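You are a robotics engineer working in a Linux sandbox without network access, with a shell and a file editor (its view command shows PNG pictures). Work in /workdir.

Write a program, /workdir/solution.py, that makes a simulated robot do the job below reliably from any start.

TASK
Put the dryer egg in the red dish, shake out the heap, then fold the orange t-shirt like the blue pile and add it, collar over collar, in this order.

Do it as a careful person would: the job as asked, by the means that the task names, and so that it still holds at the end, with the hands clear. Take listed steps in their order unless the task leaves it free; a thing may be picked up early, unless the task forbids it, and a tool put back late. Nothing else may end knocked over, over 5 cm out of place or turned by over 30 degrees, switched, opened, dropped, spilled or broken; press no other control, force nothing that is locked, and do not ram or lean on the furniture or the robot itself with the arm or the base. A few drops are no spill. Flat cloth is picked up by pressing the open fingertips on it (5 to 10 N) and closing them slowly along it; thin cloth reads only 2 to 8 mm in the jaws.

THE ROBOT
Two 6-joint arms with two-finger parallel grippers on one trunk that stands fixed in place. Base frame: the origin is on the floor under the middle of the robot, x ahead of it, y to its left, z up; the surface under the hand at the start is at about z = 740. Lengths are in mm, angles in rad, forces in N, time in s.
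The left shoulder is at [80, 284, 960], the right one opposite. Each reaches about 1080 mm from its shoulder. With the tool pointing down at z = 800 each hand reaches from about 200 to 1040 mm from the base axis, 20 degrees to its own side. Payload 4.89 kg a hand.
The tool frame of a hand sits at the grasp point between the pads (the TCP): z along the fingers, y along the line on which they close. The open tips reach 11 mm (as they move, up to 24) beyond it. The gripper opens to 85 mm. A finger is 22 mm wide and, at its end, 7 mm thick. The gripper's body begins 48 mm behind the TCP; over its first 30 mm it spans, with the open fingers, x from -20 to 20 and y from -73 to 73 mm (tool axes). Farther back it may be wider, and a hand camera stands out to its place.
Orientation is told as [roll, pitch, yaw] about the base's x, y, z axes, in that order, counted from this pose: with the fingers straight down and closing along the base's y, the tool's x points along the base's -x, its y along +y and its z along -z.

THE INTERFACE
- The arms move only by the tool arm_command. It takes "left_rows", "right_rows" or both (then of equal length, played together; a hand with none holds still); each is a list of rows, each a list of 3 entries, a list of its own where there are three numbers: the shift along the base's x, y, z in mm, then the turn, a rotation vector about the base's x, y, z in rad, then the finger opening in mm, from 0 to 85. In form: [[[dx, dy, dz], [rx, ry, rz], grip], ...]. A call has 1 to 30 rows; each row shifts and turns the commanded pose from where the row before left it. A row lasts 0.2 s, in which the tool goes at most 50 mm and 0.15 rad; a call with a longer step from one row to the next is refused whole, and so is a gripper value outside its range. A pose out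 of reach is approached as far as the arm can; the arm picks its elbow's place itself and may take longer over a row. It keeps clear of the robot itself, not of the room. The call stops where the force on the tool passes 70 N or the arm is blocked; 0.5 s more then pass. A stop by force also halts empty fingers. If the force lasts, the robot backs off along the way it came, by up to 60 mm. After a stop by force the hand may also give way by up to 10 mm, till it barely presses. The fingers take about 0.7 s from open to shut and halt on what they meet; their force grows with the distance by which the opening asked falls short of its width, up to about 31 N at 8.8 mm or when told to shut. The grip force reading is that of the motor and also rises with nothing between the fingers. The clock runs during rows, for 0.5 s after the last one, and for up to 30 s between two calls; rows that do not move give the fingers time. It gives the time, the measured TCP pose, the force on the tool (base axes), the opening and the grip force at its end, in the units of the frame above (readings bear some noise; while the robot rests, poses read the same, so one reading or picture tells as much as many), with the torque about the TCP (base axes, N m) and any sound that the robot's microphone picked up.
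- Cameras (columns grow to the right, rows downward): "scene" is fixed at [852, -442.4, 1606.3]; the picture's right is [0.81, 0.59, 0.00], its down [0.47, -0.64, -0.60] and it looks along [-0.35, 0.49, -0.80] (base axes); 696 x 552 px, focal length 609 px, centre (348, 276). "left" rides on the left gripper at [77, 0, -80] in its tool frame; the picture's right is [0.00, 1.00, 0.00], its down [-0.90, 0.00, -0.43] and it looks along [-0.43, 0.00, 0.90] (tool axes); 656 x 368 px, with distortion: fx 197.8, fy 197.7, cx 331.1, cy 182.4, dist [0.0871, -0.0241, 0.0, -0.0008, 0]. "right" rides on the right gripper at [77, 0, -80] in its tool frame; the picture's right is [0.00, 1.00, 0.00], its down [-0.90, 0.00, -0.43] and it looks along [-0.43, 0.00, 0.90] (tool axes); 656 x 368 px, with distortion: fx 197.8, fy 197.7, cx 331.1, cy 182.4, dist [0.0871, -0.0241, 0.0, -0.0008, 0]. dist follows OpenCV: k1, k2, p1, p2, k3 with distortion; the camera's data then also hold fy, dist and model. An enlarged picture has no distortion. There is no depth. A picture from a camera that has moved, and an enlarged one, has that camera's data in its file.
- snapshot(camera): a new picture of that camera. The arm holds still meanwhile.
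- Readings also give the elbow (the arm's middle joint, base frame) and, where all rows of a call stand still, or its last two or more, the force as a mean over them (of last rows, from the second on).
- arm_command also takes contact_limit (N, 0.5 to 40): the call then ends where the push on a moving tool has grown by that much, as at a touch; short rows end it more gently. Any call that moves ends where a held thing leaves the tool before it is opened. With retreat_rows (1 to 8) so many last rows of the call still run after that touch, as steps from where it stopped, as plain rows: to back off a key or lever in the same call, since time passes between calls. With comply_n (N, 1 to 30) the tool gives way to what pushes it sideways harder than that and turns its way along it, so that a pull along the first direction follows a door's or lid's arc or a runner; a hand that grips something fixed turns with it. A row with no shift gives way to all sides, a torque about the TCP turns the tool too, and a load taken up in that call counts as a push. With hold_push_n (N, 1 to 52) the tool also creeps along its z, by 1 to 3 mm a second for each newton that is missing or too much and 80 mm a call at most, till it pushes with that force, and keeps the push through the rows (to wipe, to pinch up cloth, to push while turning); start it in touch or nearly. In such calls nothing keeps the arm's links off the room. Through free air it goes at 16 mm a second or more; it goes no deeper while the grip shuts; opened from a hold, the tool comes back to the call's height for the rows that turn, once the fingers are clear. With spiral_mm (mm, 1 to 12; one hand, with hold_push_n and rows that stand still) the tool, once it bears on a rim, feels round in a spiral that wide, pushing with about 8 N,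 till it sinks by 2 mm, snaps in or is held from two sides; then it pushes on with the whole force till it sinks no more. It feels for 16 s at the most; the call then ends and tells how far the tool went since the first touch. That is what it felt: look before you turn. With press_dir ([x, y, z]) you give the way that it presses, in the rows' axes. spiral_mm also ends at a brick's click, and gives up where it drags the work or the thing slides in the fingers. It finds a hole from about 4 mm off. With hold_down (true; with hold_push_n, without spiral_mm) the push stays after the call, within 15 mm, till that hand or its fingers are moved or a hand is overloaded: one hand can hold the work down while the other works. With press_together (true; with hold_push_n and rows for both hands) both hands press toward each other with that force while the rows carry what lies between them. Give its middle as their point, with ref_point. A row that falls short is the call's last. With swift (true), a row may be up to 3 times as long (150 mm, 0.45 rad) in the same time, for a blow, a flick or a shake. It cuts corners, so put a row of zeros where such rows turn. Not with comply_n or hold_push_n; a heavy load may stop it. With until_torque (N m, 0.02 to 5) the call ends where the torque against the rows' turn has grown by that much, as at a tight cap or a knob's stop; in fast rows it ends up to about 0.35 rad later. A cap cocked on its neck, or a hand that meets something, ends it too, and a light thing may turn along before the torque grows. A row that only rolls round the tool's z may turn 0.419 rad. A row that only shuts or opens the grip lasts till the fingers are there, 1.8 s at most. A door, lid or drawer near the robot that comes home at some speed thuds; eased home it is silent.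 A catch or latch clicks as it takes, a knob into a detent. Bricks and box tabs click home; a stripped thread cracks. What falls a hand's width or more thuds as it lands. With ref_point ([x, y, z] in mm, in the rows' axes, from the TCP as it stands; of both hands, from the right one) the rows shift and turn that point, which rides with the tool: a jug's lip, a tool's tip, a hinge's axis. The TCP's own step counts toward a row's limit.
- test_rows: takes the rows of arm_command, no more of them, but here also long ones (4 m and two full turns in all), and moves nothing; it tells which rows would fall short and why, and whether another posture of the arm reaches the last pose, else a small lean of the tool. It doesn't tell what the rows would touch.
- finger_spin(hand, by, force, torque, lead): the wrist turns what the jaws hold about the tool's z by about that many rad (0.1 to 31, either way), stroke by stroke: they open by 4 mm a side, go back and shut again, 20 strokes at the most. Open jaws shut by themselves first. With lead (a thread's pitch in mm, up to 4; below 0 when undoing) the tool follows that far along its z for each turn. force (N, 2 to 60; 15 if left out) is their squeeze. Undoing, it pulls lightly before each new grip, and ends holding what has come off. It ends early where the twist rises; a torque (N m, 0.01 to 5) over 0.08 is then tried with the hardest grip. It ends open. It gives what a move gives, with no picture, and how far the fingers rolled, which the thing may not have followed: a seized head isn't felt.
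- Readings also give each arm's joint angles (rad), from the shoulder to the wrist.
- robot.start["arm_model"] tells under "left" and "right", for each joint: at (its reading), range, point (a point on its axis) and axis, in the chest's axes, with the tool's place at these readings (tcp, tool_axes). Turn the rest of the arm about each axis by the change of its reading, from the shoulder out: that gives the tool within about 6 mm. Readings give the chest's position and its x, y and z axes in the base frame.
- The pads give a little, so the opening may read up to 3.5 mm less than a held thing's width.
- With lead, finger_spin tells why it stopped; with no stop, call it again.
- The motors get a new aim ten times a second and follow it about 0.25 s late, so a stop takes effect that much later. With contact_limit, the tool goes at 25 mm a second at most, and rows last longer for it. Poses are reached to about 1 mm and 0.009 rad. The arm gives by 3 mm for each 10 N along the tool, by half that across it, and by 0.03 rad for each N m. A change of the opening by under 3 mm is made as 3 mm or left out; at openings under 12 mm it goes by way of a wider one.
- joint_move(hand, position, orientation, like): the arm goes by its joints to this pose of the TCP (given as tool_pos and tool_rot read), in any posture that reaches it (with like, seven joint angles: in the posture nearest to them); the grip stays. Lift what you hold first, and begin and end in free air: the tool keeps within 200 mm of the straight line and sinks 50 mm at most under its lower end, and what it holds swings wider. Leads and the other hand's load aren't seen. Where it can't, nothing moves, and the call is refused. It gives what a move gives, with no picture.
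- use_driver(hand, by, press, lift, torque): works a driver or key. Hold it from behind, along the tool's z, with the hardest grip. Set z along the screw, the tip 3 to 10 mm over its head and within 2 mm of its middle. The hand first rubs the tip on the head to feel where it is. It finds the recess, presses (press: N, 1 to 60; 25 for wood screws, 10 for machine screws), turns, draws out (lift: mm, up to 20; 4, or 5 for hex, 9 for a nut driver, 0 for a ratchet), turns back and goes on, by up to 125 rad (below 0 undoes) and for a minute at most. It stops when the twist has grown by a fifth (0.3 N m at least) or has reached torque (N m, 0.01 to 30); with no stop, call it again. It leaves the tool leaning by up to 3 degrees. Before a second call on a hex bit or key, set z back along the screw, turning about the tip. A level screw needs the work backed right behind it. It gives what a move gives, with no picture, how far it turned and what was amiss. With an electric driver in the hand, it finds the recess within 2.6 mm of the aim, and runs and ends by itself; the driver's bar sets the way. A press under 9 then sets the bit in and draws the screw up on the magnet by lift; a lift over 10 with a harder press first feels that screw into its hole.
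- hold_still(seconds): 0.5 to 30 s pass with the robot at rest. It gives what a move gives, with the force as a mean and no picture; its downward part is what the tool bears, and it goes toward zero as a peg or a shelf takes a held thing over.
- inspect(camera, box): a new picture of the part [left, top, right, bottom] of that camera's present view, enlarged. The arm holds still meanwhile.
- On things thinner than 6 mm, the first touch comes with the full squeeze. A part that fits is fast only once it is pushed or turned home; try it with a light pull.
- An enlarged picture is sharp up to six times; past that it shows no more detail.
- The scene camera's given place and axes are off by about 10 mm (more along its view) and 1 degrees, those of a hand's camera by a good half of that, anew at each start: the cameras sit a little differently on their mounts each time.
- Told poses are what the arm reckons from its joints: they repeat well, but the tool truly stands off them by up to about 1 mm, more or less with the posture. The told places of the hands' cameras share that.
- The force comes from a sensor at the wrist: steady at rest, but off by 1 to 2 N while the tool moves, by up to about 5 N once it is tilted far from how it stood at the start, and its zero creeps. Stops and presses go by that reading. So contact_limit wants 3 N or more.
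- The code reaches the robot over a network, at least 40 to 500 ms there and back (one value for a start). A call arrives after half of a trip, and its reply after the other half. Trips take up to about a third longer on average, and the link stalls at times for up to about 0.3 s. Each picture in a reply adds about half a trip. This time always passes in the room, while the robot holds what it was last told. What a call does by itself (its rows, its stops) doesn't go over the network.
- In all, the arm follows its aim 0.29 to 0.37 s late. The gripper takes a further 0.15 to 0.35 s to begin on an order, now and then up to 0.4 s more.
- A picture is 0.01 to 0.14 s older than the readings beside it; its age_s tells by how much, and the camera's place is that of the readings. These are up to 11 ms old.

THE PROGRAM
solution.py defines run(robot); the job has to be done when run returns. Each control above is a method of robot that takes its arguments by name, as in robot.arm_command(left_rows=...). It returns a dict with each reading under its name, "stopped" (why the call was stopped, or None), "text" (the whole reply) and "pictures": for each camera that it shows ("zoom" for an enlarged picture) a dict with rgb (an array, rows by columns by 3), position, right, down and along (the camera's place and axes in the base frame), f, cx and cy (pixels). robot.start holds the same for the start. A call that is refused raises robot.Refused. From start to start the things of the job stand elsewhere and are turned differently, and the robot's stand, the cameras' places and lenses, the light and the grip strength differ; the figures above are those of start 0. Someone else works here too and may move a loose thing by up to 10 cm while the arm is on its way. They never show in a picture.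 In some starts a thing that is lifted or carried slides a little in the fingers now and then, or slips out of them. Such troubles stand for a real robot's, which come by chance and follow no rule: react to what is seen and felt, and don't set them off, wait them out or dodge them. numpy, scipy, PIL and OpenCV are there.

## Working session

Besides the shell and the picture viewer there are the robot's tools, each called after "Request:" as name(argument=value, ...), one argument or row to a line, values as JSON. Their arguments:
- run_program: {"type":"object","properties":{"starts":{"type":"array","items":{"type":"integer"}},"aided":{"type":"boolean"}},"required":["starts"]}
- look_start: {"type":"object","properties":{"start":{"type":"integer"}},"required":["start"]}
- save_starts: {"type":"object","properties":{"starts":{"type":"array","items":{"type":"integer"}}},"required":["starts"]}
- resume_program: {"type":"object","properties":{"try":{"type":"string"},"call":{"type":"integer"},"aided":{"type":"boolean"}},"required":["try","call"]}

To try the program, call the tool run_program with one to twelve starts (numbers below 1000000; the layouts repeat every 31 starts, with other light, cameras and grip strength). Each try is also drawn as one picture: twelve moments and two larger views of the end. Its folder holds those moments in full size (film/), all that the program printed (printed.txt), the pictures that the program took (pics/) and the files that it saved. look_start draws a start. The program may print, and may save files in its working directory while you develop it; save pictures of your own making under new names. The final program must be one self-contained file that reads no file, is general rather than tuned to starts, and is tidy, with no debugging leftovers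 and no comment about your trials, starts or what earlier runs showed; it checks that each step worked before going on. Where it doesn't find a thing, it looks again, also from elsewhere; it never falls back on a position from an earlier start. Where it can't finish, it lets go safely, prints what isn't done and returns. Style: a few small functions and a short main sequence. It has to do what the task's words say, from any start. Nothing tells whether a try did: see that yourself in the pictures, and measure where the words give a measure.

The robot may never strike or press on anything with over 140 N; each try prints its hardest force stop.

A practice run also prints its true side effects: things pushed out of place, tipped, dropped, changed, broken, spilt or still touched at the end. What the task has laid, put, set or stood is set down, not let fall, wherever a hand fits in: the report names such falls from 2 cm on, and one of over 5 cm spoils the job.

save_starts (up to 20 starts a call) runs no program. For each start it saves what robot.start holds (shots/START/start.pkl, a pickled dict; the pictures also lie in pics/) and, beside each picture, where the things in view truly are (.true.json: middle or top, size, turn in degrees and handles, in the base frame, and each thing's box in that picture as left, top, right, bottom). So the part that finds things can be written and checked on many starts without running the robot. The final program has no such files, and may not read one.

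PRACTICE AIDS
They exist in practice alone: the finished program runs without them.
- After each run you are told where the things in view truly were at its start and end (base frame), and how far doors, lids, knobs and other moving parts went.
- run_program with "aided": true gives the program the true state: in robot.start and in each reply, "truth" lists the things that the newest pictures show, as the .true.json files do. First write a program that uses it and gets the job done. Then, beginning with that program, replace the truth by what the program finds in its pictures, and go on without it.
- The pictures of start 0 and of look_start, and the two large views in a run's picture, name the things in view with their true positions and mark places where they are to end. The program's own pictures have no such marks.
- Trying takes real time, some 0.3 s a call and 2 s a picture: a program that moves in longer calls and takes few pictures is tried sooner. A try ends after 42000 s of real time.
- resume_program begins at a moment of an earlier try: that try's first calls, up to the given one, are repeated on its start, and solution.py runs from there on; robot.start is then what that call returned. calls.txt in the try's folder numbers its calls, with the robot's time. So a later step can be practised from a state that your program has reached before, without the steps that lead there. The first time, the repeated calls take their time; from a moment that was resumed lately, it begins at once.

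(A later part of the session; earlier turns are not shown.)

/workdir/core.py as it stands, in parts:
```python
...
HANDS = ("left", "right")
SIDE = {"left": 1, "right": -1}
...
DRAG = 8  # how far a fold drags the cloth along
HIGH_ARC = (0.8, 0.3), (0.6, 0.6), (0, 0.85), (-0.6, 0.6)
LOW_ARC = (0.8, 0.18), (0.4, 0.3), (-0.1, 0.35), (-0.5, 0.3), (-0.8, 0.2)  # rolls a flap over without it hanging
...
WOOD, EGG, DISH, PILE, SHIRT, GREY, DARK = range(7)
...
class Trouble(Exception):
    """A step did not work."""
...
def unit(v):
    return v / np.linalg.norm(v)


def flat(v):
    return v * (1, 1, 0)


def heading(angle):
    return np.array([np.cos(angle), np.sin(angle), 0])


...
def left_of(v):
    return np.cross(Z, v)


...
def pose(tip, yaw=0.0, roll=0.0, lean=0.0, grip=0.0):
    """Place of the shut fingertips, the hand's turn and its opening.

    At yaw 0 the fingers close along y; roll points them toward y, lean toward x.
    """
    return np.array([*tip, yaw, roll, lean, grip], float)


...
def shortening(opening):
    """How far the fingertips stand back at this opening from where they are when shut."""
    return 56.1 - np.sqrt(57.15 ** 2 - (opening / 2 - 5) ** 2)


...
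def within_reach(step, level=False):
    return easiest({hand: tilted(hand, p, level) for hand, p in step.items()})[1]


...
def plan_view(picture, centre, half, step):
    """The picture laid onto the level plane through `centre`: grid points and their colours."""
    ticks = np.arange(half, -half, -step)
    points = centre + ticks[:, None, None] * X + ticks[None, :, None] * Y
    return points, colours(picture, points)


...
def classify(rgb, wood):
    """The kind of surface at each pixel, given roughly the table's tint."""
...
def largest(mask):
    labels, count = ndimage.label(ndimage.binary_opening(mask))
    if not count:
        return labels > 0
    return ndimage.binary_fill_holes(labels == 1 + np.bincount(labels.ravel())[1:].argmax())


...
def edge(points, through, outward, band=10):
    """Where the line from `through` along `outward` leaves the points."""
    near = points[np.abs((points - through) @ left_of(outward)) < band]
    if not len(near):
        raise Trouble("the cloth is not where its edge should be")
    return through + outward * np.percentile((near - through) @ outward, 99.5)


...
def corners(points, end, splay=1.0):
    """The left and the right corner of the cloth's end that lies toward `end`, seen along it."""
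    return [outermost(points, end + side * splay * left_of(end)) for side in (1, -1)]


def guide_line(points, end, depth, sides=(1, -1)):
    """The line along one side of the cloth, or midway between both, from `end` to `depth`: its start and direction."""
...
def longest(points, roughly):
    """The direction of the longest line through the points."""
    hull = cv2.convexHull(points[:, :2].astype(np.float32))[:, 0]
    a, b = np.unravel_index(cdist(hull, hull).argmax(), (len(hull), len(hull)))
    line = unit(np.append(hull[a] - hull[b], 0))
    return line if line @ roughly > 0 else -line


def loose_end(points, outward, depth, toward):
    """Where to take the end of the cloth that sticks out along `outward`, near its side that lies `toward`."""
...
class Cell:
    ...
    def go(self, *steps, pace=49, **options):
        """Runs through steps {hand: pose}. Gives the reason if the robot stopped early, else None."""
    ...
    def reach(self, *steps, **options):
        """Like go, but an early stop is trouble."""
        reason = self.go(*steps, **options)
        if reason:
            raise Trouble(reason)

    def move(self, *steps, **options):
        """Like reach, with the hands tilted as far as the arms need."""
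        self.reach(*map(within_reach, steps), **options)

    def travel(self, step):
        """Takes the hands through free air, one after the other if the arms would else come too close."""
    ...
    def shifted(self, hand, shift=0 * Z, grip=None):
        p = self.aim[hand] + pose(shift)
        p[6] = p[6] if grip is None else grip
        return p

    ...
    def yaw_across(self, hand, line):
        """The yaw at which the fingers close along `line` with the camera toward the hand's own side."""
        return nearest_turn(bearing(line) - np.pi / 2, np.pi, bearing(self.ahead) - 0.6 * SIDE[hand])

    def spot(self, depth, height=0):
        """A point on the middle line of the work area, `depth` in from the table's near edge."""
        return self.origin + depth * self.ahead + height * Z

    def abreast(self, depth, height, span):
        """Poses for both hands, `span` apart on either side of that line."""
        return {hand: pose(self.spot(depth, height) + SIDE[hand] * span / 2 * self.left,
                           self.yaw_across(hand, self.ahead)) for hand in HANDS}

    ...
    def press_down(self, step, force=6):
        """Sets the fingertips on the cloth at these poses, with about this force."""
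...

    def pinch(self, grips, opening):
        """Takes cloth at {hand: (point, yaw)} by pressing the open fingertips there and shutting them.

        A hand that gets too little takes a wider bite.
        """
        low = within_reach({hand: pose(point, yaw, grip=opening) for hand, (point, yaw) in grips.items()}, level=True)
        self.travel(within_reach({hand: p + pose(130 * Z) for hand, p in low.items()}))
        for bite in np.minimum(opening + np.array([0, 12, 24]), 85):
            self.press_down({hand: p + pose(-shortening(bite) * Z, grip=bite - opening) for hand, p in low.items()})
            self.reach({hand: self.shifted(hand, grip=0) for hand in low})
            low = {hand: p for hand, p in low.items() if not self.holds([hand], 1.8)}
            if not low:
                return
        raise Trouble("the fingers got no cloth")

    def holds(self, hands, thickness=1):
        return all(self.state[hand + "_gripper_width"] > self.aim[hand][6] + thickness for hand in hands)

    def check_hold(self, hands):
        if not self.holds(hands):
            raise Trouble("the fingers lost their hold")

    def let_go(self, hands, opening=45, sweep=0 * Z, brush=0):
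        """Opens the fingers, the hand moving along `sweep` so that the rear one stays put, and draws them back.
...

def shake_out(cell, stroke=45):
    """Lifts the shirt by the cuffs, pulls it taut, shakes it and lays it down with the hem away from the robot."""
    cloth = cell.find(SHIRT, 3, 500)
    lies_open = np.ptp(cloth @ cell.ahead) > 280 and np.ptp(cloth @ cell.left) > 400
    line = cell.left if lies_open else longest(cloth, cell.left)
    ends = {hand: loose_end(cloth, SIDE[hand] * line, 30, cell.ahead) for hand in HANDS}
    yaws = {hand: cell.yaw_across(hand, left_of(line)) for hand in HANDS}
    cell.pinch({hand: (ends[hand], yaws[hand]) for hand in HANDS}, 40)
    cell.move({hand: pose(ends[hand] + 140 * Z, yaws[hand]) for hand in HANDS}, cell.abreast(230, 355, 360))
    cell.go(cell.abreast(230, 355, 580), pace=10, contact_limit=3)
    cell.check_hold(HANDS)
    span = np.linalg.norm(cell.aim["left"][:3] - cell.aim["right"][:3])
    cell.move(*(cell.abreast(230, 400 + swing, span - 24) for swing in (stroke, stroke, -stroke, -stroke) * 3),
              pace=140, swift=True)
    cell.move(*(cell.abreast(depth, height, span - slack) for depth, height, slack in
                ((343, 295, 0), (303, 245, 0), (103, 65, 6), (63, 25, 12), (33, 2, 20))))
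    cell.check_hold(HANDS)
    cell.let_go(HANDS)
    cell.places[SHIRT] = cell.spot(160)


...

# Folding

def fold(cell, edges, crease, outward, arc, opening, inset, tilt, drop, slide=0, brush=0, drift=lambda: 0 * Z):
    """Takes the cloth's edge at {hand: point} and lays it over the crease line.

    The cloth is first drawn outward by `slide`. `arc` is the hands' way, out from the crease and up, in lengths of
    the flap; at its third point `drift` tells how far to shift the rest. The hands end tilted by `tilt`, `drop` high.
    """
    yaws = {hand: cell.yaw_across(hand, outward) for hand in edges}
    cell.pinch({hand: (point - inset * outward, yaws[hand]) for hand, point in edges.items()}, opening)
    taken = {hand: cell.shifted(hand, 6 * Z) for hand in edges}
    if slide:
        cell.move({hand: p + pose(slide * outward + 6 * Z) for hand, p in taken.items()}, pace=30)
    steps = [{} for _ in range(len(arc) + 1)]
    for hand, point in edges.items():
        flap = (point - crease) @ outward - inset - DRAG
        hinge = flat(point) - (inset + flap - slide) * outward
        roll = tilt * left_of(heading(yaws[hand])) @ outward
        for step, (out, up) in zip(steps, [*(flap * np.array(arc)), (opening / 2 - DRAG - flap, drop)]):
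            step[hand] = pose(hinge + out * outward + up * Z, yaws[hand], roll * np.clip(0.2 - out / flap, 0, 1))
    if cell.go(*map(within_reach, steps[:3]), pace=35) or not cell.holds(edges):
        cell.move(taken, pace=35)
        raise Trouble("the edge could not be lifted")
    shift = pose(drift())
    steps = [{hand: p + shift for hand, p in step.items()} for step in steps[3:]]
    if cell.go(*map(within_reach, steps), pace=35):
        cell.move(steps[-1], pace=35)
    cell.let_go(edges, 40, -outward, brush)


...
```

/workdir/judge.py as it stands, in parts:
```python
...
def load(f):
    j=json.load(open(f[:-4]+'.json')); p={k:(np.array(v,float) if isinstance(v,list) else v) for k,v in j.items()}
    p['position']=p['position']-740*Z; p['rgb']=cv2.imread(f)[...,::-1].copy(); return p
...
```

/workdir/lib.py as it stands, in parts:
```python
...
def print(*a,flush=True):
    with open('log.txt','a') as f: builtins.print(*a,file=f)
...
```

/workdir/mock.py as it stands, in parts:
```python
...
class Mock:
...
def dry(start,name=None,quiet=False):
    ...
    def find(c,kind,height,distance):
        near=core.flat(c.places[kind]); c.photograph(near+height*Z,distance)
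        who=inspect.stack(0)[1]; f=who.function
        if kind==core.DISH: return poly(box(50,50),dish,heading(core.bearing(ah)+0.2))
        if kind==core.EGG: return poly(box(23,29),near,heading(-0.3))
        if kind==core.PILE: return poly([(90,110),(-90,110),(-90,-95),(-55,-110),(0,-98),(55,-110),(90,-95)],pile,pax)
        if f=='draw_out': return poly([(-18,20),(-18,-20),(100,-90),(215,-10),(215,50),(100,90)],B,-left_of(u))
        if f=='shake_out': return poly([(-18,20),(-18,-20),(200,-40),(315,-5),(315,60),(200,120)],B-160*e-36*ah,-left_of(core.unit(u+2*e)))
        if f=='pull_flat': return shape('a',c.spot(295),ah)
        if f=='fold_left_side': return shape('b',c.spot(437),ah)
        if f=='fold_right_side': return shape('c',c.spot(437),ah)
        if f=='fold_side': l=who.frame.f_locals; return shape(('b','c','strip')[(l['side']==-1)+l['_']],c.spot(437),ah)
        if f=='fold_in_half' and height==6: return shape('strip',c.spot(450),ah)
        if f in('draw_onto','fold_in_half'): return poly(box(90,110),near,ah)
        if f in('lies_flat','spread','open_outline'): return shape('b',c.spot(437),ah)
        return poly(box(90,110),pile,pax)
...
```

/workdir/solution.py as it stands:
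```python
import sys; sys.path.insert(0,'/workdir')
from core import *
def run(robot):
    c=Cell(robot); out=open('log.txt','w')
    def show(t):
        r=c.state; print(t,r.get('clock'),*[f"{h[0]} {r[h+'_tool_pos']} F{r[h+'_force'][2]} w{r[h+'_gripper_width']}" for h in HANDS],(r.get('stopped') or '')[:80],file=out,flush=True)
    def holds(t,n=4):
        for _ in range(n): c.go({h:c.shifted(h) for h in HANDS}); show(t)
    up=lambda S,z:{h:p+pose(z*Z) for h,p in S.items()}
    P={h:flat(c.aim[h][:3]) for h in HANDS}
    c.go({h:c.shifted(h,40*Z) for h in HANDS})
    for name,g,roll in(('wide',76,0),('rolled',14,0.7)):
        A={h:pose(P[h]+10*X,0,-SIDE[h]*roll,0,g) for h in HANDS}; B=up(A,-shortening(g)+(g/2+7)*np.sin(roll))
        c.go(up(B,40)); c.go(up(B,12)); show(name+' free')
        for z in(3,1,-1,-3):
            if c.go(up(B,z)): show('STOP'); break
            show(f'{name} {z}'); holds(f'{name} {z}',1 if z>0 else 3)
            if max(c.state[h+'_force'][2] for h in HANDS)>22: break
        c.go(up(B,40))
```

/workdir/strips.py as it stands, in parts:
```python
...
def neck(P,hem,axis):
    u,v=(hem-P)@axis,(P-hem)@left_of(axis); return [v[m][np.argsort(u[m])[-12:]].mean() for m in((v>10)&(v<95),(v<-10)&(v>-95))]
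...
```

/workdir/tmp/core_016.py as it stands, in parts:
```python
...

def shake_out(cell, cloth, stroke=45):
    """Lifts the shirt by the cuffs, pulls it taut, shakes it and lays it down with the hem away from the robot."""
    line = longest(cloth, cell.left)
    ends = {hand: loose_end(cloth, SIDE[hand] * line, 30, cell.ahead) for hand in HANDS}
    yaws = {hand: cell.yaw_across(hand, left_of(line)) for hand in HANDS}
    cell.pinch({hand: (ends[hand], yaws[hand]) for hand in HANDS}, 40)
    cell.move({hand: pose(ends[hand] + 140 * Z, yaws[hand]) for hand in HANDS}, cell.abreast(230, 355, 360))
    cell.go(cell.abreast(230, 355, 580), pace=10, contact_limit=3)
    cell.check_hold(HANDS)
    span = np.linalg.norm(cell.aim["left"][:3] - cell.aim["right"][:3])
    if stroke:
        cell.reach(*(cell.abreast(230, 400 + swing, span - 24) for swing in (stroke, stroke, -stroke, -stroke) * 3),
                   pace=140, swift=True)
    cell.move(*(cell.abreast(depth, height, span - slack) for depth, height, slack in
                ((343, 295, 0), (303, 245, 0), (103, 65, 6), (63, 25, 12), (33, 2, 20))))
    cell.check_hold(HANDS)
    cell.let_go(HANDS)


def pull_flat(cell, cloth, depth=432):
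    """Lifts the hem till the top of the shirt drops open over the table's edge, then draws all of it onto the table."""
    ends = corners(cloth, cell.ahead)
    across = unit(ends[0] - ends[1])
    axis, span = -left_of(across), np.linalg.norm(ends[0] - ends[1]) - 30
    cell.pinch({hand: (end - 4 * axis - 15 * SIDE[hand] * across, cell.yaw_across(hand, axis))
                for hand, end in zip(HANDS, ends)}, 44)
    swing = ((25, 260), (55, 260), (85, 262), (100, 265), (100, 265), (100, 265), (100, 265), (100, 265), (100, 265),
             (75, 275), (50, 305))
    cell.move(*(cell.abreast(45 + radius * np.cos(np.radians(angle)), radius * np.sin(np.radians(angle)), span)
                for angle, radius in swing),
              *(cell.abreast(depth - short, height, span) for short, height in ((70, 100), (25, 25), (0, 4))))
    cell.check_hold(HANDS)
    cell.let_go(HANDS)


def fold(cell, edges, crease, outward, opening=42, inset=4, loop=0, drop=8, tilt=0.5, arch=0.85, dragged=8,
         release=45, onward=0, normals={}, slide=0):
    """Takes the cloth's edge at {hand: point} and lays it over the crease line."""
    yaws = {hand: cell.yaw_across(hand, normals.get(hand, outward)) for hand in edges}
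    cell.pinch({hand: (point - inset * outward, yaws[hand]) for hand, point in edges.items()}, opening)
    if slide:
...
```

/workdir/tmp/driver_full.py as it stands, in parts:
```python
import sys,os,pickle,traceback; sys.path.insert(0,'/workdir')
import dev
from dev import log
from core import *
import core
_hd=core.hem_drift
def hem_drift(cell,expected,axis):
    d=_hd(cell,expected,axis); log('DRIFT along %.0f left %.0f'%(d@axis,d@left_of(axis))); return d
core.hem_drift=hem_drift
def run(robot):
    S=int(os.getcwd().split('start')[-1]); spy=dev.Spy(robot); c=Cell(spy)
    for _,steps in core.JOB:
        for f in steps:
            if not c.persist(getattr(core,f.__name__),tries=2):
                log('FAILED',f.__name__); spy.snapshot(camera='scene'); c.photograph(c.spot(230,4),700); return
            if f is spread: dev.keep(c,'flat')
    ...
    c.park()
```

```bash
cd /workdir && python - <<'E'
s=open('core.py').read()
a=s.index('def shake_out'); b=s.index('# Folding')
new='''def shake_out(cell, cloth, stroke=45):
    """Lifts the shirt by the cuffs, pulls it taut, shakes it and lays it down with the hem away from the robot."""
    line = longest(cloth, cell.left)
    ends = {hand: loose_end(cloth, SIDE[hand] * line, 30, cell.ahead) for hand in HANDS}
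    yaws = {hand: cell.yaw_across(hand, left_of(line)) for hand in HANDS}
    cell.pinch({hand: (ends[hand], yaws[hand]) for hand in HANDS}, 40)
    cell.move({hand: pose(ends[hand] + 140 * Z, yaws[hand]) for hand in HANDS}, cell.abreast(230, 355, 360))
    cell.go(cell.abreast(230, 355, 580), pace=10, contact_limit=3)
    cell.check_hold(HANDS)
    span = np.linalg.norm(cell.aim["left"][:3] - cell.aim["right"][:3])
    cell.move(*(cell.abreast(230, 400 + swing, span - 24) for swing in (stroke, stroke, -stroke, -stroke) * 3),
              pace=140, swift=True)
    cell.move(*(cell.abreast(depth, height, span - slack) for depth, height, slack in
                ((343, 295, 0), (303, 245, 0), (103, 65, 6), (63, 25, 12), (33, 2, 20))))
    cell.check_hold(HANDS)
    cell.let_go(HANDS)
    cell.places[SHIRT] = cell.spot(160)


def pull_flat(cell, lift):
    """Lifts the hem till the top of the shirt drops open over the table's edge, then draws all of it onto the table."""
    ends = corners(cell.find(SHIRT, 4, 600), cell.ahead)
    across = unit(ends[0] - ends[1])
    axis, span = -left_of(across), np.linalg.norm(ends[0] - ends[1]) - 30
    cell.pinch({hand: (end - 4 * axis - 15 * SIDE[hand] * across, cell.yaw_across(hand, axis))
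                for hand, end in zip(HANDS, ends)}, 44)
    path = *lift, *[(-1, 261)] * 6, (116, 266), (241, 234), (362, 100), (407, 25), (432, 4)
    cell.move(*(cell.abreast(depth, height, span) for depth, height in path))
    cell.check_hold(HANDS)
    cell.let_go(HANDS)
    cell.places[SHIRT] = cell.spot(230)


def open_outline(cell):
    """The points, the hem's middle and the axis of the spread shirt, once its outline shows that it lies open."""
    cloth = cell.find(SHIRT, 4, 600)
    hem, axis = guide_line(cloth, cell.ahead, 200)
    across, (length, width) = (cloth - hem) @ left_of(axis), cell.fold_size
    if (np.ptp(cloth @ axis) < 1.8 * length or min(across.max(), -across.min()) < 0.9 * width
            or np.linalg.norm(np.subtract(*corners(cloth, axis))) < 1.55 * width):
        raise Trouble("the shirt does not lie flat")
    return cloth, hem, axis


def smooth_shoulders(cell, sleeve=100, opening=76):
    """Strokes both shoulders outward till they lie square to the body, which draws the pleats out of the neck.

    Each hand strokes with its inner finger; wide open, the fingers give and do not chatter on the table.
    """
    cloth, hem, axis = open_outline(cell)
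    outward = {hand: SIDE[hand] * left_of(axis) for hand in HANDS}
    aside = {hand: ((cloth - hem) @ outward[hand]).max() - sleeve for hand in HANDS}
    points = {hand: edge(cloth, hem + aside[hand] * outward[hand], -axis, 6) + 16 * axis for hand in HANDS}
    middle = hem - max((hem - point) @ axis for point in points.values()) * axis
    low = within_reach({hand: pose(points[hand] + (opening / 2 + 3) * outward[hand] + (3 - shortening(opening)) * Z,
                                   cell.yaw_across(hand, outward[hand]), grip=opening) for hand in HANDS}, level=True)
    cell.travel(within_reach({hand: p + pose(130 * Z) for hand, p in low.items()}))
    cell.press_down(low, 5)
    cell.reach({hand: cell.shifted(hand, flat(middle + (max(aside.values()) + 6) * outward[hand] - points[hand]))
                for hand in HANDS}, pace=6)
    cell.move({hand: cell.shifted(hand, 70 * Z) for hand in HANDS})


def spread(cell):
    """Shakes the heap out, lays the shirt flat and smooths it. A shirt that lies half open is hung by its hem instead."""
    cloth = cell.find(SHIRT, 3, 500)
    if np.ptp(cloth @ cell.ahead) > 280 and np.ptp(cloth @ cell.left) > 440:
        pull_flat(cell, HIGH_LIFT)
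    else:
        shake_out(cell, cloth)
        pull_flat(cell, LOW_LIFT)
    smooth_shoulders(cell)
    cloth, hem, axis = open_outline(cell)
    collar_tips = corners(cloth, -axis, 0.17)
    if np.linalg.norm(np.subtract(*collar_tips)) < 0.45 * cell.fold_size[1]:
        raise Trouble("the collar is pleated or tucked under")
    cell.middle_line = hem, unit(hem - np.mean(collar_tips, 0))


'''
s=s[:a]+new+s[b:]
s=s.replace('''HIGH_ARC =''','''LOW_LIFT = (281, 110), (194, 213), (68, 261)  # ways for the hem: depth from the table's edge, and height
HIGH_LIFT = (320, 150), (200, 340), (40, 440), *[(-25, 450)] * 5, (-25, 261)
HIGH_ARC =''',1)
old=s[s.index("    def pinch(self"):s.index("    def holds(self")]
new='''    def pinch(self, grips, opening):
        """Takes cloth at {hand: (point, yaw)} by pressing the open fingertips there and shutting them.

        A hand that gets too little takes a wider bite. Tells how much more cloth each hand has gathered that way.
        """
        low = within_reach({hand: pose(point, yaw, grip=opening) for hand, (point, yaw) in grips.items()}, level=True)
        self.travel(within_reach({hand: p + pose(130 * Z) for hand, p in low.items()}))
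        gathered = dict.fromkeys(grips, 0)
        for bite in opening + np.array([0, 12, 24]):
            self.press_down({hand: p + pose(-shortening(bite) * Z, grip=bite - opening) for hand, p in low.items()})
            self.reach({hand: self.shifted(hand, grip=0) for hand in low})
            low = {hand: p for hand, p in low.items() if not self.holds([hand], 1.8)}
            if not low:
                return gathered
            gathered.update({hand: gathered[hand] + 0.4 * bite for hand in low})
        raise Trouble("the fingers got no cloth")

'''
s=s.replace(old,new)
s=s.replace("    cell.pinch({hand: (point - inset * outward, yaws[hand]) for hand, point in edges.items()}, opening)","    gathered = cell.pinch({hand: (point - inset * outward, yaws[hand]) for hand, point in edges.items()}, opening)")
s=s.replace("flap = (point - crease) @ outward - inset - DRAG\n","flap = max(10, (point - crease) @ outward - inset - DRAG - gathered[hand])\n")
open('core.py','w').write(s)
m=open('mock.py').read()
m=m.replace("if f=='shake_out':","if f=='spread':").replace("if f in('lies_flat','spread','open_outline')","if f=='open_outline'")
open('mock.py','w').write(m)
E
cat > tmp/heaps.py <<'E'
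import sys,glob; sys.path.insert(0,'/workdir')
from judge import *
for r in sorted(glob.glob('runs/04[28]_*')):
    A=sorted(glob.glob(r+'/pics/*_zoom.png')); ah=heading(np.pi/4) if int(r.split('start')[1])%31==1 else X; o=[]
    for f in A[13:18]:
        p=load(f); c=p['position']+p['along']*(3-p['position'][2])/p['along'][2]; G,rgb=plan_view(p,c,480,2); S=G[largest(classify(rgb,W)==SHIRT)]; o.append(f'{np.ptp(S@ah):.0f}x{np.ptp(S@left_of(ah)):.0f}' if len(S) else '-')
    print(r[5:],*o)
E
python tmp/heaps.py; cp tmp/driver_full.py solution.py; seq 0 30 | xargs -P 2 -n 1 python mock.py 2>&1 | cut -c1-170 | grep  "smooth\|pull_flat\|FAIL\|Error" | head -50; cp core.py tmp/keep.py; sed -i 's/pull_flat(cell, LOW_LIFT)/pull_flat(cell, HIGH_LIFT)/' core.py; echo HIGH; seq 0 30 | xargs -P 2 -n 1 python mock.py 2>&1 | cut -c1-170 | grep -B1 "pull_flat\|FAIL\|Error" | head -50; cp tmp/keep.py core.py
```

```text
042_start435 212x199 197x328 318x478 438x468 438x470
042_start440 190x230 188x356 318x462 322x460 428x460
042_start442 210x212 190x342 310x472 436x488 436x488
042_start443 196x226 198x354 312x460 434x458 434x458
042_start449 196x236 186x366 324x460 432x468 432x470
042_start451 212x212 188x340 318x468 414x470 414x470
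042_start456 196x234 188x362 306x458 304x456 424x478
042_start459 196x242 190x370 306x462 304x460 416x474
042_start460 204x242 188x372 322x466 320x464 434x480
042_start461 200x236 196x368 310x464 310x462 436x474
042_start463 230x198 194x304 302x474 422x486 422x484
042_start464 194x234 194x368 312x472 314x470 428x476
048_start465 222x208 192x316 308x488 432x480 434x490
048_start466 204x194 188x320 311x468 426x470 438x481
048_start467 204x244 200x370 312x470 418x482 440x498
048_start468 216x196 202x330 312x474 430x486 434x496
048_start469 204x214 202x348 314x476 316x476 436x474
048_start470 212x208 186x338 308x476 432x478 438x486
048_start471 194x232 192x366 308x460 308x458 422x466
048_start472 198x236 194x366 306x460 306x458 432x472
048_start473 210x210 200x346 312x464 310x464 428x466
048_start474 200x230 196x358 308x474 440x472 442x494
048_start475 204x220 204x356 308x460 306x458 430x466
048_start476 198x242 188x376 316x468 436x474 440x476
HIGH
```

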